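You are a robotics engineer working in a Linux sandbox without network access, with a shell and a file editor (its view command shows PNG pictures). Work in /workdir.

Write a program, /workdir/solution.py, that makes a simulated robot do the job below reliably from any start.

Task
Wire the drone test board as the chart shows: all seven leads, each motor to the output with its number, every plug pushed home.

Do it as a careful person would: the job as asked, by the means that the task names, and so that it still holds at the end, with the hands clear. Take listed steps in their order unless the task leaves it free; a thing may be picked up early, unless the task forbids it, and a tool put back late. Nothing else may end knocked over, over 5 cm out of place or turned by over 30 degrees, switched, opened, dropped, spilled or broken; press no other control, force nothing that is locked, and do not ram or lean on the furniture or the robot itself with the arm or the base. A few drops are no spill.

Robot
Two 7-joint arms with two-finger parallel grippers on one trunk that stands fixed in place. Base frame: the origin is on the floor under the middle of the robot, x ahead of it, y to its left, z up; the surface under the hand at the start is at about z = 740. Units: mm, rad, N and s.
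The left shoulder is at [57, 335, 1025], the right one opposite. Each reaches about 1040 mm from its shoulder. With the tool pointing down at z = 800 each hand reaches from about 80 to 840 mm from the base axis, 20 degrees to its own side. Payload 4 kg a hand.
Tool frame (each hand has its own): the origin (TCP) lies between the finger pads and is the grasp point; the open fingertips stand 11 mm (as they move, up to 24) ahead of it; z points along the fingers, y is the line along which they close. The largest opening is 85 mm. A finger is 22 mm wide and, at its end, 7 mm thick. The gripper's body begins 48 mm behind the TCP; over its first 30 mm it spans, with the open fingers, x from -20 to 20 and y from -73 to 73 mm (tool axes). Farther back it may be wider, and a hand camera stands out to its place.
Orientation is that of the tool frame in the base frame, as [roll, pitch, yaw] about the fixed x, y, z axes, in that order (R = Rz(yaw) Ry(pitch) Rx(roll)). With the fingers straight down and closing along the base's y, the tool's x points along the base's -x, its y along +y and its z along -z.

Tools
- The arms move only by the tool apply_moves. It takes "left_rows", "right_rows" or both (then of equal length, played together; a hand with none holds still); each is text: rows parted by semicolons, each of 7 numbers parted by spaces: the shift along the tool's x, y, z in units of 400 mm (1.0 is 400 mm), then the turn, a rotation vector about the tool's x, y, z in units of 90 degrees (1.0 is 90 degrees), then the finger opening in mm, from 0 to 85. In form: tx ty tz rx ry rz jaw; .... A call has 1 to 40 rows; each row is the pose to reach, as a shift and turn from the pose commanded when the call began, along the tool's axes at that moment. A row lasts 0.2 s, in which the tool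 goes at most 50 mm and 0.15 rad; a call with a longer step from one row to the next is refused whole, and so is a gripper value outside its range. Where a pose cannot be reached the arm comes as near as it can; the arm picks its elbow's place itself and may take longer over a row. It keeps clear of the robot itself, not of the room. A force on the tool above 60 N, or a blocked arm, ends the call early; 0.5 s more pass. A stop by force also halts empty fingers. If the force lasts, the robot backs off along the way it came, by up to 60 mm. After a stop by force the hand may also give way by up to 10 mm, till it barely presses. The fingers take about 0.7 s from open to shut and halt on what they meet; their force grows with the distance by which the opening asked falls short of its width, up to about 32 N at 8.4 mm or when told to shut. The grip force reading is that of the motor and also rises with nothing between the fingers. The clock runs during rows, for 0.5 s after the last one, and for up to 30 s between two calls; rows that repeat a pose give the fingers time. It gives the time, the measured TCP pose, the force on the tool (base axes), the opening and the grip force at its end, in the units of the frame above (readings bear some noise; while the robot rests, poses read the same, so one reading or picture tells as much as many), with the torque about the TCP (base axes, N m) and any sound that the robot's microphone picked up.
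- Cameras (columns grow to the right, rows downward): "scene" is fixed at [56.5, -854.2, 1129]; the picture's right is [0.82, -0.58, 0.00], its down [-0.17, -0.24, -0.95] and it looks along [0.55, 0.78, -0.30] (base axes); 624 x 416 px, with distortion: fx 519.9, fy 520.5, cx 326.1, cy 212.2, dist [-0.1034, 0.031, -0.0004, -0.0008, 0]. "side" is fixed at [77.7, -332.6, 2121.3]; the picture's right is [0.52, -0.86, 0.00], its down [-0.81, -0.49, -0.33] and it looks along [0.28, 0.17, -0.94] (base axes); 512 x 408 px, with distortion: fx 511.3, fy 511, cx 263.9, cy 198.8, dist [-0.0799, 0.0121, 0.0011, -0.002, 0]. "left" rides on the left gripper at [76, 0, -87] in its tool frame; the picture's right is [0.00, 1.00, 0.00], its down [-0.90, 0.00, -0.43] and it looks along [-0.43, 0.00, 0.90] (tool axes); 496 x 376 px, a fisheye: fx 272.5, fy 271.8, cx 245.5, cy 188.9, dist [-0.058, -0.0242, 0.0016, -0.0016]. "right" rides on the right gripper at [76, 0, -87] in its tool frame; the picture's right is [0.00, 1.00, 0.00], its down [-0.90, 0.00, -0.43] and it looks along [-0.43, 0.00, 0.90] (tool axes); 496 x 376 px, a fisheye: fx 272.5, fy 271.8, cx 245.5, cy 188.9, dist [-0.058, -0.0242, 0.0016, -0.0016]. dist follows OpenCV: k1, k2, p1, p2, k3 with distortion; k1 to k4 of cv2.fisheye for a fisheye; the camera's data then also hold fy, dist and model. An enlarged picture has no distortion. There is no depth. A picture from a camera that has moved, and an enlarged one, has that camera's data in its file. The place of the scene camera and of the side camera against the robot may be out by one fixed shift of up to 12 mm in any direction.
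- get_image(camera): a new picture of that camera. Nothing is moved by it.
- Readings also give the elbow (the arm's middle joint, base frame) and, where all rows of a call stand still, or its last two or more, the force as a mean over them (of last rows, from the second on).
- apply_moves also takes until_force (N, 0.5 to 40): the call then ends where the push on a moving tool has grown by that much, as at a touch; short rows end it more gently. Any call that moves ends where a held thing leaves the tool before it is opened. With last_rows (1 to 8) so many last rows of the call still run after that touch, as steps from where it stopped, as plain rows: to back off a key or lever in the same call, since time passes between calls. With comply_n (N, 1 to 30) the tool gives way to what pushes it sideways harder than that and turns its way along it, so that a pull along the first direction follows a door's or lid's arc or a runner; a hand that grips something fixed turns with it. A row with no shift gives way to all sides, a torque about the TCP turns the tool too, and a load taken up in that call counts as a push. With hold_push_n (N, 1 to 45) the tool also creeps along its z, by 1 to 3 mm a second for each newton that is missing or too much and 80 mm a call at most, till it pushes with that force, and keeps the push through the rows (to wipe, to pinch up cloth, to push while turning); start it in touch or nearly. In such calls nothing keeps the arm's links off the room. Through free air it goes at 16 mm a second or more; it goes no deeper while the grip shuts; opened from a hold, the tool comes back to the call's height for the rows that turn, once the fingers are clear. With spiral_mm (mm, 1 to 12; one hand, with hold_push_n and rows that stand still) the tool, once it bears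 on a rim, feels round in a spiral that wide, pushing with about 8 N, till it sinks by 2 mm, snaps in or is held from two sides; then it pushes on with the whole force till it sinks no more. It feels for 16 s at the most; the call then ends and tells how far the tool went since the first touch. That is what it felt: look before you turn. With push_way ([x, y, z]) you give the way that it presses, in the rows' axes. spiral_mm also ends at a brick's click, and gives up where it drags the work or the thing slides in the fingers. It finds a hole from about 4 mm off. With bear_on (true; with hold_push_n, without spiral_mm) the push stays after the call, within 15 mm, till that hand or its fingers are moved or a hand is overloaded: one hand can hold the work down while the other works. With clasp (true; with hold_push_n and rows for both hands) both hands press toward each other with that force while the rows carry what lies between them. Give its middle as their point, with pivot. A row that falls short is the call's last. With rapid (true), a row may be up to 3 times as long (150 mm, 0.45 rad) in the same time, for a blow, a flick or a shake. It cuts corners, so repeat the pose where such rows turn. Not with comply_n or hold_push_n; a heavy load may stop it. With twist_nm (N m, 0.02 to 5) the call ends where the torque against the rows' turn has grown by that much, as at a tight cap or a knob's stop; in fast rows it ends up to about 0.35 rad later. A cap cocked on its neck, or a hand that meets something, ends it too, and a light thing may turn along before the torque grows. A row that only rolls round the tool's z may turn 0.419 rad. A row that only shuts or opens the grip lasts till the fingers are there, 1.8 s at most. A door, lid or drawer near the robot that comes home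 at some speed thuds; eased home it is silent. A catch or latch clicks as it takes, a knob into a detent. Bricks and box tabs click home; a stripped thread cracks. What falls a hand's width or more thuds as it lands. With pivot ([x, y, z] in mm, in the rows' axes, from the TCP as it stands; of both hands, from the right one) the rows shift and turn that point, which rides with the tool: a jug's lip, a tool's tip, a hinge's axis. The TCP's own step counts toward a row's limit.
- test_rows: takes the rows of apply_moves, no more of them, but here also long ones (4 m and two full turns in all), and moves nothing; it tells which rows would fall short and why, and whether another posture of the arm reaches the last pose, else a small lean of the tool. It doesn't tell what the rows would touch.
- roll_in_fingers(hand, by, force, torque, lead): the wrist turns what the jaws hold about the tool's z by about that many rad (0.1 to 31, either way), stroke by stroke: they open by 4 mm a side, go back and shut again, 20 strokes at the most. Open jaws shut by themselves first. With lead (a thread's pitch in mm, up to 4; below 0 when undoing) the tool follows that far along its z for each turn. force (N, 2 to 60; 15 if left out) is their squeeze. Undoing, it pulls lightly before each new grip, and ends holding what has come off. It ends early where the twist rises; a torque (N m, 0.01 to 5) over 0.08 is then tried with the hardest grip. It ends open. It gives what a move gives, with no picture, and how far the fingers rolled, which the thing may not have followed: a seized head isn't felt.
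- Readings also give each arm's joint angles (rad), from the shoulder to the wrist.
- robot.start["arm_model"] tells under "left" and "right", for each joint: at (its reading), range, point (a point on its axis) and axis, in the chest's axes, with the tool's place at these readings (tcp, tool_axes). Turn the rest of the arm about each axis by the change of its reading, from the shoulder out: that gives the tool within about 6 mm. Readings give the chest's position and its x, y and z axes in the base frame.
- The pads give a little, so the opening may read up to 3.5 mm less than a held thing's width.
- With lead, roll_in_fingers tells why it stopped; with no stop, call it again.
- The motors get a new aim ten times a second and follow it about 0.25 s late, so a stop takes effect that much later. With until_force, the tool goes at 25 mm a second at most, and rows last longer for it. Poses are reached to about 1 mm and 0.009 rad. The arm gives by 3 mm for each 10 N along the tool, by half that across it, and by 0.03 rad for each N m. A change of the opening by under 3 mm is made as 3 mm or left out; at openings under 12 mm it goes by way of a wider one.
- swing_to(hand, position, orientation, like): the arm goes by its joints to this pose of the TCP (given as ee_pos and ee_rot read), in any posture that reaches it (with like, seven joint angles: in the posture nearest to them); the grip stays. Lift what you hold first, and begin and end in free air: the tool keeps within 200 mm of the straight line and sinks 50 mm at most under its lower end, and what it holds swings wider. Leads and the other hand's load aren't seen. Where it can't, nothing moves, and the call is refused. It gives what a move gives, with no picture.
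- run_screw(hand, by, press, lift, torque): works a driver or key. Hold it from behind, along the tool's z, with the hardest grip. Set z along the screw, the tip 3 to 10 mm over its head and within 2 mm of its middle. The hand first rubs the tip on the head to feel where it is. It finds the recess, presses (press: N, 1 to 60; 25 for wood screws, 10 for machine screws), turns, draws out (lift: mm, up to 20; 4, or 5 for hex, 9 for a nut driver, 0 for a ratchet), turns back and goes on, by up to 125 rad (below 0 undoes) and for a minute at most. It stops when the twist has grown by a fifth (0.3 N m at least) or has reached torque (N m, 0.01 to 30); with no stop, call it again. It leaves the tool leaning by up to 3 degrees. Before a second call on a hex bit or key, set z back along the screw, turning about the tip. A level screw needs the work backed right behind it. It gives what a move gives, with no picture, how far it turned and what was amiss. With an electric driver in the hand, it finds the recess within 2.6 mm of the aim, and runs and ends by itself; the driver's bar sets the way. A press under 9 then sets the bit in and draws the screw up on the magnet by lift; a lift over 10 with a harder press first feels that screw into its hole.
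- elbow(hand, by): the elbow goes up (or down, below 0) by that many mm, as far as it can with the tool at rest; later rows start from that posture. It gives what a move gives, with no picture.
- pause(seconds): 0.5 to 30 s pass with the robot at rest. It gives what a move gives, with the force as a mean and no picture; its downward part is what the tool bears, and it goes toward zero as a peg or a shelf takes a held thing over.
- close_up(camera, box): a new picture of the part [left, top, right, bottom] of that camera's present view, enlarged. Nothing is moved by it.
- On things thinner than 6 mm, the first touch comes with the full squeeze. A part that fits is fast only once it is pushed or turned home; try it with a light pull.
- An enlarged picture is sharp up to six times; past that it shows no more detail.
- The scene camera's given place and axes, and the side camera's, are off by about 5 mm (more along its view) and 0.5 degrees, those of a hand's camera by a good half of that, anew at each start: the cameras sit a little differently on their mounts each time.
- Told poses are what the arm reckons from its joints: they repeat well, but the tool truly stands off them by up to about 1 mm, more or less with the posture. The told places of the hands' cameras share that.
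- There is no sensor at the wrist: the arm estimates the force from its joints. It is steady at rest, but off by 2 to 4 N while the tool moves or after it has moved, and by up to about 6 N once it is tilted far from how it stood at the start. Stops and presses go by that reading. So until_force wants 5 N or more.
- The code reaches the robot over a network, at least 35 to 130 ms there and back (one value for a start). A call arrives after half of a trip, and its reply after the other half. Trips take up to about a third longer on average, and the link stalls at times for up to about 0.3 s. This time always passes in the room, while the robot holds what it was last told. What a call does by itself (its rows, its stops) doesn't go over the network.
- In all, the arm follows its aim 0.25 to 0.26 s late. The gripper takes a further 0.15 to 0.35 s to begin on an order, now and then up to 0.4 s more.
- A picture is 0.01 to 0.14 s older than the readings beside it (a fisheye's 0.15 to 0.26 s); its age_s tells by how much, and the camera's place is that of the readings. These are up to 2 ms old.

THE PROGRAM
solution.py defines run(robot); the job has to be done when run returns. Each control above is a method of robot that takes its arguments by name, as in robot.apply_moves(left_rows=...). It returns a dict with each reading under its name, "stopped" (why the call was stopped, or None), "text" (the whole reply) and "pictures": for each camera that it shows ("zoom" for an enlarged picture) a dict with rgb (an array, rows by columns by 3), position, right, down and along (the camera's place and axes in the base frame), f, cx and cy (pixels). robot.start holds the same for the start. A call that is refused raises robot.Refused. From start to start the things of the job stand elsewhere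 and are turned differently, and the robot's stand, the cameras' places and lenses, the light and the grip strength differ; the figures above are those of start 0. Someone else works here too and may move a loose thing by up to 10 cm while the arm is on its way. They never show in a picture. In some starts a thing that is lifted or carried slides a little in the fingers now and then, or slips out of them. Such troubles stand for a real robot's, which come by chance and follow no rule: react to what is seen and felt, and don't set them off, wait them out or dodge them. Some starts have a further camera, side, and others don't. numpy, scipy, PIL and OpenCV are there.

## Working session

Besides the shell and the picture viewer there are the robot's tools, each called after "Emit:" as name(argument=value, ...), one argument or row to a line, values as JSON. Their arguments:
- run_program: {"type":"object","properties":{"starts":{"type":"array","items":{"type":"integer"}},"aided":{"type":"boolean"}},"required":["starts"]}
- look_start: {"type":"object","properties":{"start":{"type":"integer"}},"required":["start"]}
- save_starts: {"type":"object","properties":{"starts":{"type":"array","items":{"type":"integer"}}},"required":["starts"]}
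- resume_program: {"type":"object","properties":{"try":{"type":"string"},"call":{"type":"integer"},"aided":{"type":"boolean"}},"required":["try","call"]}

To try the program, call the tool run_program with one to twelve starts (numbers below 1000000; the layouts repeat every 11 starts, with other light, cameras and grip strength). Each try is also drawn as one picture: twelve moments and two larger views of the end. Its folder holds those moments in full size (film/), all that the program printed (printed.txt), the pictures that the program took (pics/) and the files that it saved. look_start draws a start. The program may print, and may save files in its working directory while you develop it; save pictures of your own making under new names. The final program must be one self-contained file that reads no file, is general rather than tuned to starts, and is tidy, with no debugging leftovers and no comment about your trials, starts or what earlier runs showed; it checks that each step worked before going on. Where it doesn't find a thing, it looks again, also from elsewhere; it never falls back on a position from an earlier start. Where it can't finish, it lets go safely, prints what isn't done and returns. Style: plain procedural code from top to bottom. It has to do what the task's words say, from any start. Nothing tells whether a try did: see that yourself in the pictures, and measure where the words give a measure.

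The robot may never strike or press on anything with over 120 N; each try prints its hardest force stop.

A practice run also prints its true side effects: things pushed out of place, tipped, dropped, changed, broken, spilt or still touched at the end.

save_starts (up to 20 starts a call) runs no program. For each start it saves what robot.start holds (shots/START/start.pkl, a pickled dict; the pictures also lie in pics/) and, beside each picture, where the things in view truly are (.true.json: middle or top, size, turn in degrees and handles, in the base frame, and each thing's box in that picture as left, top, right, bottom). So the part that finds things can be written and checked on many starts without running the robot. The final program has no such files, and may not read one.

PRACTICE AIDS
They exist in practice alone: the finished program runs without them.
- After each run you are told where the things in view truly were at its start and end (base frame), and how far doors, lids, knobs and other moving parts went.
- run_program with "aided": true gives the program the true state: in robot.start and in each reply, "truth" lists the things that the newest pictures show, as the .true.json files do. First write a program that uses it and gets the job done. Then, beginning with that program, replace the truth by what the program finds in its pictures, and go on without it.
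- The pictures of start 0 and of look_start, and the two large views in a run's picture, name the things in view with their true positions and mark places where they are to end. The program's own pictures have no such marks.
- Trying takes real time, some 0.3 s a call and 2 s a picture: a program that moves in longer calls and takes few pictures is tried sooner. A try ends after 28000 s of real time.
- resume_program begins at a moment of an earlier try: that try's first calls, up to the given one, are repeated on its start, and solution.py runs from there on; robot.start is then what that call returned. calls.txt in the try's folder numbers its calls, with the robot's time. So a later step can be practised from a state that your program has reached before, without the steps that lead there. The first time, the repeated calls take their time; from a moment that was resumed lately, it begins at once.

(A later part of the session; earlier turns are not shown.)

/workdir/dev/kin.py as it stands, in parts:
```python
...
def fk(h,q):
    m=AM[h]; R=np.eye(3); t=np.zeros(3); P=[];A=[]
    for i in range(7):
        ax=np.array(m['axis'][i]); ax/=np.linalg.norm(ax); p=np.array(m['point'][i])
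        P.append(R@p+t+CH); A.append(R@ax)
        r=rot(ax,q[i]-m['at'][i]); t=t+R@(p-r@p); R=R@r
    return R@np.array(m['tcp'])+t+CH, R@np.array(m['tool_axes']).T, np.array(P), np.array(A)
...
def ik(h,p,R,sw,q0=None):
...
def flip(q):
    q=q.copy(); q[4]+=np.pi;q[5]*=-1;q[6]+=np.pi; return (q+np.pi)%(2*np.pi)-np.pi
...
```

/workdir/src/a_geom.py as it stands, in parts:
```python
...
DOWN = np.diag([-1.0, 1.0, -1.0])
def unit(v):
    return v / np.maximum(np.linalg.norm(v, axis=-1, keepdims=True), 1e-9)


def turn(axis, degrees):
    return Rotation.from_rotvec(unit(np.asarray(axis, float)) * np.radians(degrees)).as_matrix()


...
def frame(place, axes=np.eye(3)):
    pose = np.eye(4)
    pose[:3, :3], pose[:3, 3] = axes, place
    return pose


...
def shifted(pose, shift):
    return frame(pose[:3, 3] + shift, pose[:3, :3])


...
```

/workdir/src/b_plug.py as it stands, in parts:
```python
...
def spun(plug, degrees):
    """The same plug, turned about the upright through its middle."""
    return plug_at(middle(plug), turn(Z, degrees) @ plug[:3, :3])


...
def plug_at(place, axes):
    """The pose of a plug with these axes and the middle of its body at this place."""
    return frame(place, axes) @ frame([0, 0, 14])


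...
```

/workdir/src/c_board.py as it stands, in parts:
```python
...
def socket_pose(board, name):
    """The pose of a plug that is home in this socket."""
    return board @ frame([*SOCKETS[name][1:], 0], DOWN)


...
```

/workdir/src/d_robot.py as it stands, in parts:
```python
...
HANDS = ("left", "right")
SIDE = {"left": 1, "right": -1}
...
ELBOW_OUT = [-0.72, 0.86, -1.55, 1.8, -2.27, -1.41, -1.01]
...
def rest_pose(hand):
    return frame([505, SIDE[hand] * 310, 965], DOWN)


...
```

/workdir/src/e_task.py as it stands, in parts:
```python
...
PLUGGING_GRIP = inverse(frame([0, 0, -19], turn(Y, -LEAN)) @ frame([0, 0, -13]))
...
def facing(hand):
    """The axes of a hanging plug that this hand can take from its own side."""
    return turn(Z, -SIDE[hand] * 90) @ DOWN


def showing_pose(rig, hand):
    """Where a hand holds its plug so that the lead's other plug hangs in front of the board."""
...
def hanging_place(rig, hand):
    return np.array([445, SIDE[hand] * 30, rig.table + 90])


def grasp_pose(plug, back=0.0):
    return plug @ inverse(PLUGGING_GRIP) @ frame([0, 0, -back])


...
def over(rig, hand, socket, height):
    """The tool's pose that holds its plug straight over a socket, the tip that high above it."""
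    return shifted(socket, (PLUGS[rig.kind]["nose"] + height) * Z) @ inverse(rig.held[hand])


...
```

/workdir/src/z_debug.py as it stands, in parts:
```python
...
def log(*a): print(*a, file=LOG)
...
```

Emit:
run_program(
  starts=[0,1,2,3,4,5],
  aided=true,
)

```text
start 0: the program ran to its end; ended at 286 s after 150 calls; force stops 0; side effects: ib power four a is still touched; ib power four b is still touched; picture: runs/016_start0/film.png
truly, at the start (base frame, mm): red power lead middle [605.0, 208.0, 745.0]; yellow power plug middle [461.0, 210.0, 745.0], turned -92.0 degrees; yellow power plug middle [749.0, 210.0, 746.0], turned -89.0 degrees; red power lead middle [558.0, -275.0, 743.0]; yellow power plug middle [414.0, -281.0, 745.0], turned -88.0 degrees; yellow power plug middle [702.0, -269.0, 745.0], turned -88.0 degrees; red power lead middle [666.0, 209.0, 743.0]; yellow power plug middle [533.0, 262.0, 745.0], turned -111.0 degrees; yellow power plug middle [799.0, 154.0, 745.0], turned -112.0 degrees; red power lead middle [583.0, -324.0, 743.0]; yellow power plug middle [439.0, -327.0, 745.0], turned -89.0 degrees; yellow power plug middle [727.0, -322.0, 745.0], turned -89.0 degrees; black barrel lead middle [611.0, 283.0, 743.0]; black barrel plug middle [467.0, 290.0, 745.0], turned -92.0 degrees; black barrel plug middle [755.0, 277.0, 745.0], turned -92.0 degrees; blue network lead middle [625.0, -417.0, 744.0]
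truly, at the end (base frame, mm): red power lead middle [605.0, 208.0, 745.0]; yellow power plug middle [461.0, 210.0, 745.0], turned -92.0 degrees; yellow power plug middle [749.0, 210.0, 746.0], turned -89.0 degrees; red power lead middle [676.0, -144.0, 864.0]; yellow power plug middle [659.0, -178.0, 789.0], turned 90.0 degrees; yellow power plug middle [659.0, -106.0, 789.0], turned 90.0 degrees; red power lead middle [666.0, 209.0, 743.0]; yellow power plug middle [533.0, 262.0, 745.0], turned -111.0 degrees; yellow power plug middle [799.0, 154.0, 745.0], turned -112.0 degrees; red power lead middle [647.0, 83.0, 881.0]; yellow power plug middle [658.0, 5.0, 793.0], turned 90.0 degrees; yellow power plug middle [633.0, 175.0, 858.0], turned 90.0 degrees; black barrel lead middle [611.0, 283.0, 743.0]; black barrel plug middle [467.0, 290.0, 745.0], turned -92.0 degrees; black barrel plug middle [755.0, 277.0, 745.0], turned -92.0 degrees; blue network lead middle [625.0, -417.0, 744.0]
FAILED Trouble('no click')
real 256 s

start 1: the program ran to its end; ended at 386 s after 214 calls; force stops 0; side effects: ib supply a is still touched; ib supply b is still touched; picture: runs/016_start1/film.png
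truly, at the start (base frame, mm): red power lead middle [600.0, 168.0, 743.0]; yellow power plug middle [457.0, 182.0, 745.0], turned -96.0 degrees; yellow power plug middle [744.0, 153.0, 745.0], turned -96.0 degrees; red power lead middle [692.0, -321.0, 746.0]; yellow power plug middle [549.0, -302.0, 746.0], turned -98.0 degrees; yellow power plug middle [835.0, -332.0, 745.0], turned -92.0 degrees; red power lead middle [602.0, 245.0, 743.0]; yellow power plug middle [458.0, 253.0, 745.0], turned -93.0 degrees; yellow power plug middle [746.0, 238.0, 745.0], turned -93.0 degrees; red power lead middle [658.0, -321.0, 743.0]; yellow power plug middle [521.0, -364.0, 745.0], turned -78.0 degrees; yellow power plug middle [791.0, -265.0, 745.0], turned -67.0 degrees; black barrel lead middle [679.0, 307.0, 743.0]; black barrel plug middle [535.0, 317.0, 745.0], turned -94.0 degrees; black barrel plug middle [822.0, 298.0, 745.0], turned -94.0 degrees; blue network lead middle [587.0, -395.0, 744.0]
truly, at the end (base frame, mm): red power lead middle [600.0, 168.0, 743.0]; yellow power plug middle [457.0, 182.0, 745.0], turned -96.0 degrees; yellow power plug middle [744.0, 153.0, 745.0], turned -96.0 degrees; red power lead middle [682.0, -340.0, 743.0]; yellow power plug middle [543.0, -306.0, 745.0], turned -111.0 degrees; yellow power plug middle [825.0, -341.0, 745.0], turned -83.0 degrees; red power lead middle [673.0, -139.0, 865.0]; yellow power plug middle [659.0, -106.0, 789.0], turned 90.0 degrees; yellow power plug middle [659.0, -178.0, 789.0], turned 90.0 degrees; red power lead middle [672.0, 38.0, 865.0]; yellow power plug middle [659.0, 6.0, 789.0], turned 90.0 degrees; yellow power plug middle [659.0, 78.0, 789.0], turned 90.0 degrees; black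 barrel lead middle [532.0, 6.0, 1018.0]; black barrel plug middle [521.0, 93.0, 963.0], turned 90.0 degrees; black barrel plug middle [516.0, -86.0, 962.0], turned 91.0 degrees; blue network lead middle [587.0, -395.0, 744.0]
FAILED Trouble('the right hand ended 172 mm and 0 degrees short of its goal')
real 353 s

start 2: the program ran to its end; ended at 122 s after 58 calls; force stops 0; side effects: ib power one b is still touched; picture: runs/016_start2/film.png
truly, at the start (base frame, mm): red power lead middle [577.0, 186.0, 743.0]; yellow power plug middle [434.0, 168.0, 745.0], turned -83.0 degrees; yellow power plug middle [720.0, 204.0, 745.0], turned -83.0 degrees; red power lead middle [665.0, -270.0, 743.0]; yellow power plug middle [521.0, -272.0, 745.0], turned -89.0 degrees; yellow power plug middle [809.0, -269.0, 745.0], turned -89.0 degrees; red power lead middle [682.0, 261.0, 743.0]; yellow power plug middle [538.0, 253.0, 745.0], turned -87.0 degrees; yellow power plug middle [826.0, 268.0, 745.0], turned -87.0 degrees; red power lead middle [697.0, -349.0, 743.0]; yellow power plug middle [554.0, -368.0, 745.0], turned -83.0 degrees; yellow power plug middle [840.0, -331.0, 745.0], turned -83.0 degrees; black barrel lead middle [573.0, 342.0, 743.0]; black barrel plug middle [439.0, 392.0, 745.0], turned -108.0 degrees; black barrel plug middle [708.0, 293.0, 745.0], turned -107.0 degrees; blue network lead middle [594.0, -316.0, 744.0]
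truly, at the end (base frame, mm): red power lead middle [446.0, 41.0, 974.0]; yellow power plug middle [432.0, 41.0, 834.0], turned -30.0 degrees; yellow power plug middle [499.0, 85.0, 1078.0], turned -35.0 degrees; red power lead middle [665.0, -270.0, 743.0]; yellow power plug middle [521.0, -272.0, 745.0], turned -89.0 degrees; yellow power plug middle [809.0, -269.0, 745.0], turned -89.0 degrees; red power lead middle [682.0, 261.0, 743.0]; yellow power plug middle [538.0, 253.0, 745.0], turned -87.0 degrees; yellow power plug middle [826.0, 268.0, 745.0], turned -87.0 degrees; red power lead middle [697.0, -349.0, 743.0]; yellow power plug middle [554.0, -368.0, 745.0], turned -83.0 degrees; yellow power plug middle [840.0, -331.0, 745.0], turned -83.0 degrees; black barrel lead middle [573.0, 342.0, 743.0]; black barrel plug middle [439.0, 392.0, 745.0], turned -108.0 degrees; black barrel plug middle [708.0, 293.0, 745.0], turned -107.0 degrees; blue network lead middle [594.0, -316.0, 744.0]
FAILED Trouble("the hanging plug's pose is not to be made out")
real 102 s

start 3: the program ran to its end; ended at 226 s after 110 calls; force stops 0; side effects: none; picture: runs/016_start3/film.png
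truly, at the start (base frame, mm): red power lead middle [655.0, 216.0, 743.0]; yellow power plug middle [516.0, 180.0, 745.0], turned -75.0 degrees; yellow power plug middle [795.0, 253.0, 745.0], turned -75.0 degrees; red power lead middle [578.0, -279.0, 743.0]; yellow power plug middle [435.0, -296.0, 745.0], turned -83.0 degrees; yellow power plug middle [721.0, -262.0, 745.0], turned -83.0 degrees; red power lead middle [666.0, 286.0, 744.0]; yellow power plug middle [526.0, 252.0, 746.0], turned -74.0 degrees; yellow power plug middle [807.0, 315.0, 745.0], turned -78.0 degrees; red power lead middle [548.0, -342.0, 743.0]; yellow power plug middle [404.0, -356.0, 745.0], turned -84.0 degrees; yellow power plug middle [691.0, -329.0, 745.0], turned -84.0 degrees; black barrel lead middle [569.0, 219.0, 743.0]; black barrel plug middle [425.0, 220.0, 745.0], turned -91.0 degrees; black barrel plug middle [712.0, 214.0, 746.0], turned -95.0 degrees; blue network lead middle [680.0, -397.0, 744.0]
truly, at the end (base frame, mm): red power lead middle [655.0, 216.0, 743.0]; yellow power plug middle [516.0, 180.0, 745.0], turned -75.0 degrees; yellow power plug middle [795.0, 253.0, 745.0], turned -75.0 degrees; red power lead middle [674.0, -143.0, 865.0]; yellow power plug middle [659.0, -178.0, 789.0], turned 90.0 degrees; yellow power plug middle [659.0, -106.0, 789.0], turned 90.0 degrees; red power lead middle [666.0, 286.0, 744.0]; yellow power plug middle [526.0, 252.0, 746.0], turned -74.0 degrees; yellow power plug middle [807.0, 315.0, 745.0], turned -78.0 degrees; red power lead middle [548.0, -342.0, 743.0]; yellow power plug middle [404.0, -356.0, 745.0], turned -84.0 degrees; yellow power plug middle [691.0, -329.0, 745.0], turned -84.0 degrees; black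 barrel lead middle [569.0, 219.0, 743.0]; black barrel plug middle [425.0, 220.0, 745.0], turned -91.0 degrees; black barrel plug middle [712.0, 214.0, 746.0], turned -95.0 degrees; blue network lead middle [680.0, -397.0, 744.0]
FAILED Trouble('the left hand ended 15 mm and 0 degrees short of its goal')
real 198 s

start 4: the program ran to its end; ended at 126 s after 62 calls; force stops 0; side effects: ib power four b is still touched; picture: runs/016_start4/film.png
truly, at the start (base frame, mm): red power lead middle [548.0, 176.0, 743.0]; yellow power plug middle [404.0, 186.0, 745.0], turned -94.0 degrees; yellow power plug middle [691.0, 166.0, 745.0], turned -94.0 degrees; red power lead middle [646.0, -308.0, 743.0]; yellow power plug middle [507.0, -269.0, 745.0], turned -106.0 degrees; yellow power plug middle [785.0, -347.0, 745.0], turned -106.0 degrees; red power lead middle [567.0, 238.0, 743.0]; yellow power plug middle [423.0, 230.0, 745.0], turned -87.0 degrees; yellow power plug middle [711.0, 245.0, 745.0], turned -87.0 degrees; red power lead middle [554.0, -345.0, 743.0]; yellow power plug middle [410.0, -345.0, 745.0], turned -90.0 degrees; yellow power plug middle [698.0, -345.0, 745.0], turned -90.0 degrees; black barrel lead middle [567.0, 288.0, 743.0]; black barrel plug middle [423.0, 286.0, 745.0], turned -89.0 degrees; black barrel plug middle [711.0, 291.0, 745.0], turned -89.0 degrees; blue network lead middle [674.0, -434.0, 744.0]
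truly, at the end (base frame, mm): red power lead middle [548.0, 176.0, 743.0]; yellow power plug middle [404.0, 186.0, 745.0], turned -94.0 degrees; yellow power plug middle [691.0, 166.0, 745.0], turned -94.0 degrees; red power lead middle [646.0, -308.0, 743.0]; yellow power plug middle [507.0, -269.0, 745.0], turned -106.0 degrees; yellow power plug middle [785.0, -347.0, 745.0], turned -106.0 degrees; red power lead middle [567.0, 238.0, 743.0]; yellow power plug middle [423.0, 230.0, 745.0], turned -87.0 degrees; yellow power plug middle [711.0, 245.0, 745.0], turned -87.0 degrees; red power lead middle [398.0, 28.0, 933.0]; yellow power plug middle [368.0, 30.0, 799.0], turned -124.0 degrees; yellow power plug middle [480.0, 23.0, 980.0], turned -30.0 degrees; black barrel lead middle [567.0, 288.0, 743.0]; black barrel plug middle [423.0, 286.0, 745.0], turned -89.0 degrees; black barrel plug middle [711.0, 291.0, 745.0], turned -89.0 degrees; blue network lead middle [674.0, -434.0, 744.0]
FAILED Trouble('a move was stopped: stopped in row 12 (right hand): the held thing left the tool; the commanded pose is now the measured one')
real 108 s

start 5: the program ran to its end; ended at 363 s after 202 calls; force stops 0; side effects: ib supply a is still touched; ib supply b is still touched; picture: runs/016_start5/film.png
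truly, at the start (base frame, mm): red power lead middle [575.0, 180.0, 743.0]; yellow power plug middle [431.0, 174.0, 745.0], turned -88.0 degrees; yellow power plug middle [718.0, 186.0, 745.0], turned -88.0 degrees; red power lead middle [630.0, -283.0, 743.0]; yellow power plug middle [488.0, -307.0, 745.0], turned -80.0 degrees; yellow power plug middle [772.0, -258.0, 745.0], turned -80.0 degrees; red power lead middle [647.0, 275.0, 743.0]; yellow power plug middle [503.0, 270.0, 745.0], turned -88.0 degrees; yellow power plug middle [791.0, 281.0, 745.0], turned -88.0 degrees; red power lead middle [678.0, -371.0, 743.0]; yellow power plug middle [534.0, -376.0, 745.0], turned -88.0 degrees; yellow power plug middle [822.0, -366.0, 745.0], turned -88.0 degrees; black barrel lead middle [552.0, 289.0, 743.0]; black barrel plug middle [408.0, 280.0, 745.0], turned -86.0 degrees; black barrel plug middle [695.0, 299.0, 745.0], turned -86.0 degrees; blue network lead middle [690.0, -422.0, 744.0]
truly, at the end (base frame, mm): red power lead middle [674.0, -136.0, 864.0]; yellow power plug middle [659.0, -106.0, 789.0], turned 90.0 degrees; yellow power plug middle [659.0, -178.0, 789.0], turned 90.0 degrees; red power lead middle [672.0, 39.0, 866.0]; yellow power plug middle [659.0, 6.0, 789.0], turned 90.0 degrees; yellow power plug middle [660.0, 78.0, 789.0], turned 90.0 degrees; red power lead middle [647.0, 275.0, 743.0]; yellow power plug middle [503.0, 270.0, 745.0], turned -88.0 degrees; yellow power plug middle [791.0, 281.0, 745.0], turned -88.0 degrees; red power lead middle [678.0, -371.0, 743.0]; yellow power plug middle [534.0, -376.0, 745.0], turned -88.0 degrees; yellow power plug middle [822.0, -366.0, 745.0], turned -88.0 degrees; black barrel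 lead middle [532.0, 4.0, 1018.0]; black barrel plug middle [519.0, 91.0, 962.0], turned 90.0 degrees; black barrel plug middle [517.0, -86.0, 961.0], turned 91.0 degrees; blue network lead middle [690.0, -422.0, 744.0]
FAILED Trouble('the right hand ended 173 mm and 1 degrees short of its goal')
real 332 s
```

```bash
cd /workdir && echo == 0; grep -v '^  c' runs/016_start0/log.txt | grep -v '^  File\|^    \S' | tail -27 | cut -c1-210; echo == 1;  grep -B8 Traceback runs/016_start1/log.txt | cut -c1-270; echo == 2; grep -v '^  c' runs/016_start2/log.txt | grep '^n0' | tail -4 | cut -c1-200; echo == 3;  grep -B5 Traceback runs/016_start3/log.txt | cut -c1-270; echo == 4;  grep -B7 Traceback runs/016_start4/log.txt | cut -c1-270
```

```text
== 0
n017 t=211.9 c=109 second red at [444.1  26.8 831.6] axis [-0.    0.02 -1.  ] yaw -92 TRUE [-0.8 -0.1  0.6] tilt 1/1 share=0.9 band=0.87
n018 t=215.5 c=111 closer red at [444.   26.9 831.6] axis [-0.    0.02 -1.  ] yaw -91 TRUE [0.1 1.  0.6] tilt 1/1 share=0.84
n019 t=219.0 c=114 held red at [443.7  27.4 831.5] axis [-0.    0.02 -1.  ] yaw -91 TRUE [-0.4  1.3  0.5] tilt 1/1 share=0.92 moved=[ 0.1 -0.3  0.3  0.1  0.1 -0. ] grip=[ 0.  -0.3  0.2  0.1 -0.  -0. ]
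n020 t=233.3 c=122 hanging red at [416.4 -25.7 830.5] axis [ 0.  0. -1.] yaw 90 swing=41.65
n021 t=243.0 c=126 hanging red at [433.6 -33.6 830.5] axis [ 0.  0. -1.] yaw 90 TRUE [ 7.4 -1.4 -6.5] tilt 3/0 swing=0.0
n022 t=246.2 c=128 second red at [434.6 -42.3 837.4] axis [-0.05  0.03 -1.  ] yaw -241 TRUE [-0.9 -1.   0.4] tilt 3/3 share=0.88 band=0.71
n023 t=250.5 c=130 closer red at [434.4 -42.5 837.3] axis [-0.05  0.03 -1.  ] yaw -241 TRUE [-0.9 -1.3  0.3] tilt 4/3 share=0.89
n024 t=253.8 c=133 held red at [433.3 -44.  837.2] axis [-0.05  0.02 -1.  ] yaw -241 TRUE [-2.3 -2.1  0.3] tilt 4/3 share=0.89 moved=[-0.1 -0.2  0.1 -0.5 -0.   0. ] grip=[ 0.2 -0.2  0.5 -0.5  0.1  0. ]
n025 t=265.4 c=138 held red at [659.1   7.1 812.1] axis [-0.   -0.01 -1.  ] yaw -0 TRUE [ 0.1 -0.1  1.1] tilt 0/0 share=0.88 moved=[-0.  -0.1  0.2  0.  -0.  -0. ] grip=[ 0.1 -0.2  0.7 -0.5  0.1  0. ]
n026 t=265.4 c=138 socket OUT 3 share=0.85 off=[1.06 0.32 0.22]
t=267.6 c=140 above tip=[-1.17 -0.62  0.26]
t=268.6 c=141 push tip=[-0.97  0.31 -0.74] force=[-5.9 -2.9  9.7]
     >> the right tool went since the first touch: [-4.0, -3.8, -4.4]
     >> stopped in row 3 (right hand): it sank and bears again, or is held from two sides; the commanded pose is now the measured one
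t=278.7 c=142 spiral tip=[-0.98 -0.09 -4.35] force=[0.9 0.1 1.5]
t=279.7 c=143 push tip=[-0.99 -0.11 -4.32] force=[-0.8 -1.6  7.5]
t=280.6 c=144 push tip=[-0.97 -0.14 -4.29] force=[-2.9 -2.8 13.1]
t=281.6 c=145 push tip=[-0.97 -0.16 -4.32] force=[-4.  -3.1 18.2]
t=282.6 c=146 push tip=[-0.83 -0.06 -4.34] force=[-5.4 -3.6 24.2]
t=283.5 c=147 push tip=[-0.8   0.18 -4.29] force=[-6.7 -3.8 29.4]
t=284.5 c=148 push tip=[-0.52  0.41 -4.59] force=[-6.  -4.2 35.3]
t=285.4 c=149 push tip=[ 0.49  0.11 -6.52] force=[-2.4 -3.1 36.9]
t=286.4 c=150 eased tip=[ 0.53  0.42 -7.  ] force=[6.6 3.6 1.6]
Traceback (most recent call last):
<run_path>.Trouble: no click

== 1
n039 t=373.0 c=208 closer black at [454.4  50.7 827.2] axis [-0.04 -0.05 -1.  ] yaw -126 TRUE [ 0.  -0.5 -0.8] tilt 4/4 share=0.92
  c209 t=375.1 apply  l [458.8  56.7 843. ] q=[ 1.6 -0.8  1.3 -0.6] F=[0.7, 0.3, 0.5] w=59.6
  c210 t=376.8 apply  l [458.8  56.8 843. ] q=[ 1.6 -0.8  1.3 -0.6] F=[0.8, 0.5, 0.7] w=12.9
n040 t=376.8 c=211 held black at [455.   50.8 828.2] axis [-0.04 -0.05 -1.  ] yaw -127 TRUE [-0.3 -0.9  0.3] tilt 4/4 share=0.75 moved=[-0.   0.9 -1.1 -0.4 -0.  -0. ] grip=[ 0.6  0.9 -0.9 -0.4  0.2 -0. ]
  c212 t=383.3 apply  l [481.   91.3 973.5] q=[ 2.1 -0.8  0.4 -2.3] F=[-1.2, 0.0, 1.4] w=12.9 | r [479.9 -90.6 973.3] q=[ 2.1 -0.6  0.4 -2.5] F=[0.8, 0.9, 1.1] w=13.2
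  c213 t=385.1 apply  l [503.6  87.9 980.8] q=[ 2.  -0.8  0.7 -3. ] F=[-0.6, -0.7, -0.1] w=13.2 | r [502.7 -86.6 981.5] q=[ 2.  -0.7  0.6 -3.1] F=[0.5, -1.0, -1.3] w=13.2
  c214 t=385.9 apply  l [513.8  91.8 978.7] q=[ 1.9 -0.8  0.7 -3. ] F=[0.1, -1.0, -0.2] w=13.2 | r [509.5 -86.3 979.4] q=[ 1.9 -0.7  0.6 -3.1] F=[1.1, -0.3, -0.4] w=13.2
     >> right hand out of reach, approached as far as the arm can: row 1 (row 1: the arm would meet the other arm; short by 7.0 mm and 0.0 rad)
Traceback (most recent call last):
== 2
n006 t=104.1 c=50 hanging red at [410.7  33.6 830.6] axis [ 0.  0. -1.] yaw -90 swing=38.66
n007 t=113.9 c=54 hanging red at [428.6  35.  830.6] axis [ 0.  0. -1.] yaw -90 TRUE [ 6.   2.4 -5.4] tilt 5/0 swing=0.0
n008 t=117.2 c=56 second red at [430.4  42.  836.3] axis [-0.08 -0.04 -1.  ] yaw -121 TRUE [-0.4  1.2  1.2] tilt 5/5 share=0.86 band=0.64
n009 t=121.6 c=58 closer red at [430.5  41.9 836.1] axis [-0.08 -0.04 -1.  ] yaw -121 TRUE [0.1 1.9 1. ] tilt 5/5 share=0.58
== 3
n018 t=219.7 c=107 lying red at [527.  251.4 746.3] axis [-0.94 -0.34 -0.03] yaw 20 TRUE [-0.4  0.8 -0.3] tilt 88/88 score=0.45 share=0.4 crowded=0.31 band=-0.54
  c108 t=222.8 apply  r [ 692.1 -331.1  845.3] q=[ 1.  -2.5 -1.3 -0.3] F=[0.5, -1.0, 1.0] w=32.7
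n019 t=222.8 c=109 lying red at [ 691.  -327.1  746.3] axis [0.98 0.2  0.02] yaw -169 TRUE [-1.   2.  -1.4] tilt 90/89 score=0.55 share=0.31 crowded=0.07 band=0.95
  c110 t=226.2 apply  l [780.9 251.4 845. ] q=[ 0.  -2.2 -1.7 -0.1] F=[-1.8, -0.1, 0.2] w=32.7
     >> left hand out of reach, approached as far as the arm can: row 8 (row 8: joint 4 at its end (1 is at the shoulder); short by 15.0 mm and 0.0 rad)
Traceback (most recent call last):
== 4
  c57 t=119.9 apply  r [454.5 -72.7 894.6] q=[ 1.6 -2.4 -1.2  1. ] F=[0.2, 0.0, 0.2] w=60.1
n009 t=119.9 c=58 closer red at [434.3 -39.3 834.4] axis [-0.06  0.03 -1.  ] yaw -242 TRUE [ 1.  -0.3  0.3] tilt 3/4 share=0.88
  c59 t=121.8 apply  r [438.3 -46.4 849.5] q=[ 1.7 -2.3 -1.1  0.9] F=[-0.7, -0.7, 2.1] w=60.1
  c60 t=123.2 apply  r [438.3 -46.4 849.6] q=[ 1.7 -2.3 -1.1  0.9] F=[-0.7, -0.7, 2.2] w=20.7
n010 t=123.2 c=61 held red at [432.9 -38.1 833.7] axis [-0.06  0.03 -1.  ] yaw -242 TRUE [ 2.7 -1.  -0.5] tilt 4/4 share=0.75 moved=[ 0.1  0.7  1.8 -0.5  0.  -0.1] grip=[-0.3  0.7  1.3 -0.5  0.  -0.1]
  c62 t=126.1 apply  l [471.8  32.3 994.2] q=[ 2.1 -1.6 -0.8  0.5] F=[-0.6, -1.3, -0.2] w=20.7 | r [451.9 -76.2 905.4] q=[ 1.8 -2.3 -1.   0.7] F=[-1.7, 0.7, -1.0] w=0.0
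     >> stopped in row 12 (right hand): the held thing left the tool; the commanded pose is now the measured one
Traceback (most recent call last):
```

```bash
cd /workdir && grep -h ' held ' runs/016_start*/log.txt | sed 's/ c=[0-9]* held//; s/ at \[[^]]*\] axis \[[^]]*\] yaw [-0-9]*//; s/grip=.*//' | cut -c1-150
```

```text
n005 t=89.4 red TRUE [0.  1.2 0.1] tilt 1/1 share=0.91 moved=[ 0.1 -0.4  0.2  0.4  0.   0.1] 
n010 t=124.8 red TRUE [-2.4 -1.7  1.5] tilt 4/3 share=0.8 moved=[-0.  -0.3 -0.6  0.  -0.   0.1] 
n011 t=136.2 red TRUE [ 0.2 -0.  -0.1] tilt 0/0 share=0.87 moved=[ 0.   0.1  0.1 -0.5  0.   0.1] 
n013 t=154.9 red TRUE [-1.   0.   1.6] tilt 0/0 share=0.85 moved=[-0.1  0.   0.3  0.1 -0.1  0. ] 
n019 t=219.0 red TRUE [-0.4  1.3  0.5] tilt 1/1 share=0.92 moved=[ 0.1 -0.3  0.3  0.1  0.1 -0. ] 
n024 t=253.8 red TRUE [-2.3 -2.1  0.3] tilt 4/3 share=0.89 moved=[-0.1 -0.2  0.1 -0.5 -0.   0. ] 
n025 t=265.4 red TRUE [ 0.1 -0.1  1.1] tilt 0/0 share=0.88 moved=[-0.  -0.1  0.2  0.  -0.  -0. ] 
     >> stopped in row 3 (right hand): it sank and bears again, or is held from two sides; the commanded pose is now the measured one
n006 t=101.5 red TRUE [ 0.6 -1.4  1.4] tilt 1/1 share=0.86 moved=[ 0.2 -0.1  1.3  0.   0.1 -0. ] 
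n011 t=138.5 red TRUE [-0.5 -2.   0.9] tilt 5/4 share=0.89 moved=[-0.1  0.8 -0.3  0.1 -0.   0.1] 
n012 t=150.4 red TRUE [-0.9  0.5  1. ] tilt 0/0 share=0.84 moved=[-0.1 -0.   0.2 -0.1 -0.   0.1] 
n014 t=170.4 red TRUE [-0.5 -0.6  0.2] tilt 0/0 share=0.83 moved=[ 0.1 -0.   0.1  0.   0.1 -0. ] 
n022 t=232.2 red TRUE [ 0.  -1.1  1.1] tilt 1/1 share=0.92 moved=[-0.   0.9 -0.1 -0.4  0.   0. ] 
n027 t=268.6 red TRUE [ 2.  -1.2  0.2] tilt 2/2 share=0.83 moved=[ 0.1 -0.1  1.7 -0.2  0.1 -0. ] 
n028 t=281.0 red TRUE [-0.7 -0.6 -0.1] tilt 0/0 share=0.77 moved=[ 0.1  0.   0.   0.1  0.  -0. ] 
n030 t=300.9 red TRUE [-1.1  0.2 -0.1] tilt 1/0 share=0.85 moved=[-0.1  0.   0.2  0.  -0.   0.1] 
n036 t=350.5 black TRUE [ 1.7 -1.3  0.4] tilt 3/3 share=0.89 moved=[ 0.1 -0.   1.5 -0.5  0.  -0. ] 
n040 t=376.8 black TRUE [-0.3 -0.9  0.3] tilt 4/4 share=0.75 moved=[-0.   0.9 -1.1 -0.4 -0.  -0. ] 
n005 t=89.8 red TRUE [-0.9 -2.1  0.4] tilt 1/1 share=0.85 moved=[-0.   0.6  0.5 -0.4 -0.  -0. ] 
n006 t=92.3 red TRUE [ 0.9  0.1 -0.3] tilt 1/1 share=0.88 moved=[ 0.2  0.6 -0.  -0.3  0.1 -0.1] 
n011 t=128.4 red TRUE [-2.7  0.4  1.4] tilt 3/3 share=0.8 moved=[-0.1  0.1 -1.1  0.2 -0.   0. ] 
n012 t=140.4 red TRUE [ 0.4 -0.9 -0.2] tilt 0/0 share=0.81 moved=[ 0.1  0.   0.1 -0.1  0.   0. ] 
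n014 t=181.0 red TRUE [-0.8 -0.5 -0.2] tilt 2/0 share=0.89 moved=[-0.1  0.1  0.5 -0.3 -0.   0. ] 
n005 t=88.2 red TRUE [-0.4 -0.9 -0.2] tilt 1/1 share=0.91 moved=[-0.1  0.6 -0.5 -0.5 -0.   0. ] 
n010 t=123.2 red TRUE [ 2.7 -1.  -0.5] tilt 4/4 share=0.75 moved=[ 0.1  0.7  1.8 -0.5  0.  -0.1] 
     >> stopped in row 12 (right hand): the held thing left the tool; the commanded pose is now the measured one
<run_path>.Trouble: a move was stopped: stopped in row 12 (right hand): the held thing left the tool; the commanded pose is now the measured one
n005 t=87.9 red TRUE [-2.4 -0.9  0.7] tilt 1/1 share=0.82 moved=[-0.1 -0.4 -1.  -0.  -0.1  0.1] 
n010 t=122.7 red TRUE [0.3 0.2 0.8] tilt 6/6 share=0.86 moved=[ 0.  -0.   0.1  0.6  0.   0. ] 
n011 t=134.4 red TRUE [ 0.  -1.1  0.8] tilt 0/0 share=0.83 moved=[-0.   0.1  0.1 -0.1 -0.   0.1] 
n013 t=154.7 red TRUE [-1.7  0.3  1.1] tilt 2/0 share=0.69 moved=[-0.   0.   0.9  0.2  0.   0. ] 
n019 t=217.1 red TRUE [ 0.7 -0.5  0.2] tilt 1/1 share=0.88 moved=[ 0.2  0.3  0.5 -0.3  0.1 -0. ] 
n024 t=252.5 red TRUE [-2.3 -1.6  0.9] tilt 3/3 share=0.8 moved=[-0.1 -0.3 -0.5 -0.4 -0.   0. ] 
n025 t=265.0 red TRUE [-0.5  0.4  0.9] tilt 0/0 share=0.83 moved=[-0.  -0.1  2.1  0.3  0.   0. ] 
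n027 t=282.4 red TRUE [ 1.  -0.5  0.3] tilt 6/0 share=0.69 moved=[ 0.1  0.   0.1  0.   0.  -0. ] 
n033 t=328.9 black TRUE [-1.9 -0.4  0.5] tilt 2/2 share=0.81 moved=[-0.1 -0.4 -0.6 -0.4 -0.  -0. ] 
n037 t=354.0 black TRUE [ 1.3 -0.2 -0.2] tilt 4/4 share=0.79 moved=[ 0.   0.2 -0.1 -0.3  0.   0. ] 
```

```bash
cd /workdir && python3 - <<'E'
import re
for s in (1,5):
    print('==',s); last={}
    for l in open('runs/016_start%d/log.txt'%s):
        for m in re.finditer(r'([lr]) (\[[^]]*\]) q=\[([^]]*)\]',l):
            q=[float(v) for v in m.group(3).split()]; h=m.group(1)
            if h in last and (q[2]>-0.35 and last[h][0][2]<=-0.35 or q[2]*last[h][0][2]<0): print(last[h][1],'->',l.split()[0],h,m.group(2),q)
            last[h]=(q,'%s %s %s %s'%(l.split()[0],h,m.group(2),q))
E
grep -A12 'n027' runs/016_start5/log.txt | grep -v '^  c' | cut -c1-150; head -c 1500 runs/016_start0/calls.txt | tail -c 700
```

```text
== 1
c4 l [449.8 280.6 949.6] [1.8, 0.2, 1.0, 2.8] -> c5 l [ 500.1  329.4 1000.1] [1.6, -2.3, -1.5, -0.8]
c52 l [444.9  82.2 918.5] [1.9, -2.2, -0.9, 0.4] -> c61 l [410.5  73.6 907.6] [2.2, -2.1, -0.3, -0.4]
c110 l [445.4  82.1 918.5] [1.9, -2.3, -0.8, 0.5] -> c119 l [426.1  61.7 908. ] [2.2, -2.3, -0.3, -0.2]
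c129 r [444.7 -81.7 919. ] [1.9, -2.3, -0.8, 0.5] -> c138 r [409.6 -69.2 907.5] [2.2, -2.2, -0.2, -0.3]
c129 l [ 490.   -68.3 1081. ] [2.1, -0.2, -0.4, 0.4] -> c145 l [486.2  90.1 976. ] [2.1, -0.3, 0.3, -3.0]
c185 r [445.5 -81.  918.9] [1.9, -2.5, -0.7, 0.6] -> c190 r [423.9 -42.2 907.8] [2.2, -2.5, -0.2, -0.0]
c195 r [444.9   9.3 832.6] [1.9, -2.3, -0.4, 0.4] -> c197 r [ 488.8   67.9 1080.4] [2.2, -2.1, 1.0, 1.9]
== 5
c46 l [444.8  81.9 918.4] [1.9, -2.2, -0.9, 0.4] -> c55 l [408.3  72.1 907.6] [2.2, -2.2, -0.3, -0.3]
c103 l [445.   82.1 917. ] [1.9, -2.5, -0.7, 0.6] -> c108 l [423.5  60.7 907.8] [2.2, -2.5, -0.2, -0.0]
c113 l [444.4  30.9 848.2] [1.9, -2.3, -0.5, 0.5] -> c115 l [ 489.6  -67.6 1081.2] [2.2, -2.1, 1.0, 1.8]
c118 r [443.7 -81.2 918.4] [1.9, -2.2, -0.9, 0.4] -> c127 r [410.  -83.5 907.3] [2.2, -2.1, -0.3, -0.3]
c173 r [444.4 -82.2 917.6] [1.9, -2.5, -0.7, 0.6] -> c178 r [421.3 -46.3 907.8] [2.2, -2.4, -0.2, -0.1]
c183 r [443.1   6.3 832.7] [1.9, -2.3, -0.4, 0.4] -> c185 r [ 488.8   67.  1081.3] [2.2, -2.1, 1.0, 1.9]
n027 t=282.4 c=152 held red at [660.1  78.5 812.3] axis [-0.  0. -1.] yaw 0 TRUE [ 1.  -0.5  0.3] tilt 6/0 share=0.69 moved=[ 0.1  0.   0.1  0.   0.  
n028 t=282.4 c=152 socket MOTOR 3 share=0.9 off=[1.04 0.3  0.46]
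t=284.8 c=154 above tip=[-0.28  0.77  0.47]
t=285.8 c=155 push tip=[ 1.02  0.02 -3.09] force=[-2.3 -0.7  7.9]
t=286.7 c=156 push tip=[ 0.9  -0.08 -4.28] force=[-2.3 -1.7 13.3]
t=287.7 c=157 push tip=[ 0.8  -0.28 -4.95] force=[-3.9  0.4 19.7]
t=288.7 c=158 push tip=[ 0.86 -0.31 -5.52] force=[-6.4  1.  23.7]
.0 s apply_moves
41 89.4 s apply_moves
42 89.5 s close_up
43 94.0 s apply_moves
44 95.4 s apply_moves
45 96.7 s apply_moves
46 99.3 s apply_moves
47 103.9 s pause
48 103.9 s close_up
49 104.2 s close_up
50 104.5 s close_up
51 113.5 s pause
52 113.6 s close_up
53 113.8 s close_up
54 114.1 s close_up
55 116.8 s apply_moves
56 116.8 s close_up
57 121.2 s apply_moves
58 121.3 s close_up
59 123.2 s apply_moves
60 124.8 s apply_moves
61 124.8 s close_up
62 130.5 s apply_moves
63 131.8 s apply_moves
64 134.4 s apply_moves
65 136.2 s apply_moves
66 136.2 s close_up
67 137.7 s apply_moves
68 138.5 s apply_moves
69 139.4 s apply_moves
70 140.4 s apply_moves
71 141.4 s apply_moves
72 142.3 s apply_move
```

```bash
cd /workdir && cat > dev/k2.py <<'E'
exec(open('/workdir/dev/kin.py').read().split("if __name__")[0]); kunit=None
for f in 'a_geom b_plug c_board d_robot e_task'.split(): exec(open('/workdir/src/%s.py'%f).read())
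np.set_printoptions(precision=1,suppress=True,linewidth=200)
print(np.array(AM['left']['range']).T)
rig=SimpleNamespace(table=740.,held={'left':'flat','right':'flat'},kind='red',board=frame([605,-50,776]))
def solve(h,T,s):
    q=ik(h,T[:3,3],T[:3,:3],rad(s),q0=[-0.72,0.86,-1.55,1.8,0.87,1.41,2.1]); return None if q is None else flip(q)
def show(name,h,T):
    print('%-10s %s'%(name,h[0]),' | '.join('%d %s'%(s,(lambda q:'--' if q is None else np.array2string(q[[0,1,2,3,4,5,6]]))(solve(h,T,s))) for s in (45,65,85)))
def swivel(h,q):
    p,R,P,A=fk(h,q); s=np.array([60,335 if h=='left' else -335,1025.]); w=p-309.5*R[:,2]; n=unit(w-s); up=unit(Z-n*n[2]); out=np.cross(up,n)*(1 if h=='left' else -1); e=P[3]-s
    return np.degrees(np.arctan2(e@out,e@up))
if __name__=='__main__':
  print('like swivel',swivel('left',ELBOW_OUT),swivel('right',ELBOW_OUT))
  for h in HANDS:
    rig.held[h]='flat'; show('rest',h,rest_pose(h)); show('showflat',h,showing_pose(rig,h))
    e=plug_at(hanging_place(rig,h),facing(h))
    show('watch',h,grasp_pose(e,85)); show('second',h,grasp_pose(spun(e,SIDE[h]*28),72)); show('grasp',h,grasp_pose(e)); show('grasp-30',h,grasp_pose(spun(e,-SIDE[h]*30)))
    rig.held[h]=PLUGGING_GRIP; show('show2',h,showing_pose(rig,h))
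    for x,z,d in ((460,170,90),(475,200,45),(510,210,0)): show('sbs%d'%d,h,grasp_pose(frame([x,SIDE[h]*88,740+z],turn(Z,-SIDE[h]*d)@DOWN)))
    for n in (('OUT 1','MOTOR 3','USB','MOTOR 2') if h=='left' else ('OUT 3','MOTOR 1','LAN','MOTOR 4')): show(n,h,over(rig,h,socket_pose(rig.board,n),0))
    show('wait',h,over(rig,h,shifted(socket_pose(rig.board,'LAN' if h=='left' else 'USB'),[-25,SIDE[h]*170,0]),60))
E
python3 dev/k2.py
```

```text
[[-3.1 -2.2 -3.1  0.  -3.1 -2.  -3.1]
 [ 3.1  2.2  3.1  2.5  3.1  2.   3.1]]
like swivel 59.81171379521704 59.83310102298793
rest       l 45 [-0.7  0.7 -1.2  1.6 -2.4 -1.3 -0.7] | 65 [-0.7  0.9 -1.5  1.6 -2.2 -1.5 -0.9] | 85 [-0.7  1.1 -1.8  1.6 -2.  -1.8 -1. ]
showflat   l 45 [-0.   0.6 -1.2  1.3 -2.5 -1.6  0.5] | 65 [-0.1  0.8 -1.6  1.2 -2.3 -1.8  0.3] | 85 [-0.   1.  -1.9  1.3 -2.1 -2.   0.2]
watch      l 45 [-0.5  0.8 -1.2  1.9 -2.8 -0.6  0.9] | 65 [-0.6  1.  -1.5  1.9 -2.3 -0.8  0.4] | 85 [-0.6  1.3 -1.7  1.9 -2.  -1.1  0.2]
second     l 45 [-0.5  0.7 -1.3  2.2 -1.9 -0.5 -0.5] | 65 [-0.5  1.  -1.6  2.2 -1.7 -0.8 -0.7] | 85 [-0.5  1.2 -1.8  2.2 -1.6 -1.1 -0.8]
grasp      l 45 [-0.3  0.9 -1.1  2.  -2.5 -0.4  0.6] | 65 [-0.4  1.1 -1.4  1.9 -2.  -0.7  0.2] | 85 [-0.4  1.4 -1.6  1.9 -1.8 -1.   0.1]
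grasp-30   l 45 [-0.2  1.  -1.   1.6 -2.9 -0.9  1.4] | 65 [-0.3  1.2 -1.3  1.6 -2.5 -1.   1.1] | 85 [-0.3  1.4 -1.6  1.6 -2.2 -1.2  0.9]
show2      l 45 [-0.4  0.8 -1.2  2.1  0.5 -0.4 -0.5] | 65 [-0.5  1.  -1.5  2.1 -0.2 -0.4  0.4] | 85 [-0.5  1.3 -1.7  2.1 -0.7 -0.5  1.1]
sbs90      l 45 [-0.6  0.8 -1.2  1.8 -2.8 -0.7  0.9] | 65 [-0.6  1.  -1.5  1.8 -2.4 -0.9  0.5] | 85 [-0.6  1.2 -1.8  1.8 -2.1 -1.1  0.3]
sbs45      l 45 [-0.6  0.7 -1.5  2.1 -2.  -0.7 -0.7] | 65 [-0.6  0.9 -1.7  2.1 -1.8 -1.  -0.9] | 85 [-0.5  1.1 -1.9  2.1 -1.7 -1.3 -0.9]
sbs0       l 45 [-0.2  0.7 -1.4  1.9 -1.8 -1.2 -1.7] | 65 [-0.2  0.9 -1.6  1.9 -1.7 -1.5 -1.8] | 85 [-0.1  1.2 -1.9  1.9 -1.5 -1.8 -1.8]
OUT 1      l 45 [ 0.4  1.2 -0.9  1.2 -1.7 -1.1 -1.6] | 65 [ 0.4  1.3 -1.2  1.2 -1.4 -1.3 -1.6] | 85 [ 0.3  1.5 -1.5  1.2 -1.1 -1.5 -1.5]
MOTOR 3    l 45 [ 0.   1.  -0.9  1.6 -1.5 -1.  -1.7] | 65 [-0.1  1.2 -1.3  1.6 -1.3 -1.2 -1.6] | 85 [-0.1  1.4 -1.5  1.6 -1.1 -1.5 -1.5]
USB        l 45 [ 0.4  1.1 -0.9  1.5 -1.6 -1.1 -1.9] | 65 [ 0.4  1.3 -1.2  1.5 -1.4 -1.4 -1.9] | 85 [ 0.3  1.5 -1.5  1.5 -1.1 -1.7 -1.8]
MOTOR 2    l 45 [ 0.   1.  -1.   2.  -1.4 -1.1 -2. ] | 65 [-0.1  1.2 -1.3  2.  -1.3 -1.4 -2. ] | 85 [-0.1  1.4 -1.6  2.  -1.2 -1.7 -1.9]
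wait       l 45 [-0.3  0.8 -1.2  2.1 -1.5 -1.  -1.9] | 65 [-0.3  1.1 -1.5  2.1 -1.4 -1.3 -1.9] | 85 [-0.3  1.3 -1.7  2.1 -1.3 -1.7 -1.8]
rest       r 45 [-0.7  0.7 -1.2  1.6 -2.4 -1.3 -0.7] | 65 [-0.7  0.9 -1.5  1.6 -2.2 -1.5 -0.9] | 85 [-0.7  1.1 -1.8  1.6 -2.  -1.8 -1. ]
showflat   r 45 [-0.   0.6 -1.2  1.3 -2.5 -1.6  0.5] | 65 [-0.1  0.8 -1.6  1.2 -2.3 -1.8  0.3] | 85 [-0.   1.  -1.9  1.3 -2.1 -2.   0.2]
watch      r 45 [-0.5  0.8 -1.2  1.9 -2.8 -0.6  0.9] | 65 [-0.6  1.  -1.5  1.9 -2.3 -0.8  0.4] | 85 [-0.6  1.3 -1.7  1.9 -2.  -1.1  0.2]
second     r 45 [-0.5  0.7 -1.3  2.2 -1.9 -0.5 -0.5] | 65 [-0.5  1.  -1.6  2.2 -1.7 -0.8 -0.7] | 85 [-0.5  1.2 -1.8  2.2 -1.6 -1.1 -0.8]
grasp      r 45 [-0.3  0.9 -1.1  2.  -2.5 -0.4  0.6] | 65 [-0.4  1.1 -1.4  1.9 -2.  -0.7  0.2] | 85 [-0.4  1.4 -1.6  1.9 -1.8 -1.   0.1]
grasp-30   r 45 [-0.2  1.  -1.   1.6 -2.9 -0.9  1.4] | 65 [-0.3  1.2 -1.3  1.6 -2.5 -1.   1.1] | 85 [-0.3  1.4 -1.6  1.6 -2.2 -1.2  0.9]
show2      r 45 [-0.4  0.8 -1.2  2.1  0.5 -0.4 -0.5] | 65 [-0.5  1.  -1.5  2.1 -0.2 -0.4  0.4] | 85 [-0.5  1.3 -1.7  2.1 -0.7 -0.5  1.1]
sbs90      r 45 [-0.6  0.8 -1.2  1.8 -2.8 -0.7  0.9] | 65 [-0.6  1.  -1.5  1.8 -2.4 -0.9  0.5] | 85 [-0.6  1.2 -1.8  1.8 -2.1 -1.1  0.3]
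sbs45      r 45 [-0.6  0.7 -1.5  2.1 -2.  -0.7 -0.7] | 65 [-0.6  0.9 -1.7  2.1 -1.8 -1.  -0.9] | 85 [-0.5  1.1 -1.9  2.1 -1.7 -1.3 -0.9]
sbs0       r 45 [-0.2  0.7 -1.4  1.9 -1.8 -1.2 -1.7] | 65 [-0.2  0.9 -1.6  1.9 -1.7 -1.5 -1.8] | 85 [-0.1  1.2 -1.9  1.9 -1.5 -1.8 -1.8]
OUT 3      r 45 [ 0.2  1.1 -0.9  1.5 -1.6 -1.  -1.7] | 65 [ 0.1  1.3 -1.2  1.5 -1.3 -1.3 -1.6] | 85 [ 0.1  1.5 -1.5  1.5 -1.1 -1.5 -1.5]
MOTOR 1    r 45 [-0.2  1.  -1.   1.8 -1.4 -0.9 -1.7] | 65 [-0.3  1.2 -1.3  1.8 -1.3 -1.2 -1.6] | 85 [-0.4  1.4 -1.6  1.8 -1.1 -1.5 -1.5]
LAN        r 45 [ 0.2  1.  -1.   1.8 -1.5 -1.1 -2. ] | 65 [ 0.1  1.2 -1.3  1.8 -1.3 -1.4 -1.9] | 85 [ 0.1  1.4 -1.6  1.8 -1.2 -1.7 -1.8]
MOTOR 4    r 45 [-0.2  0.9 -1.   2.1 -1.3 -1.  -2. ] | 65 [-0.3  1.2 -1.3  2.1 -1.2 -1.3 -1.9] | 85 [-0.4  1.4 -1.6  2.1 -1.2 -1.6 -1.8]
wait       r 45 [-0.6  0.8 -1.2  2.2 -1.4 -0.9 -1.8] | 65 [-0.7  1.  -1.5  2.2 -1.4 -1.2 -1.7] | 85 [-0.6  1.3 -1.7  2.2 -1.3 -1.6 -1.6]
```

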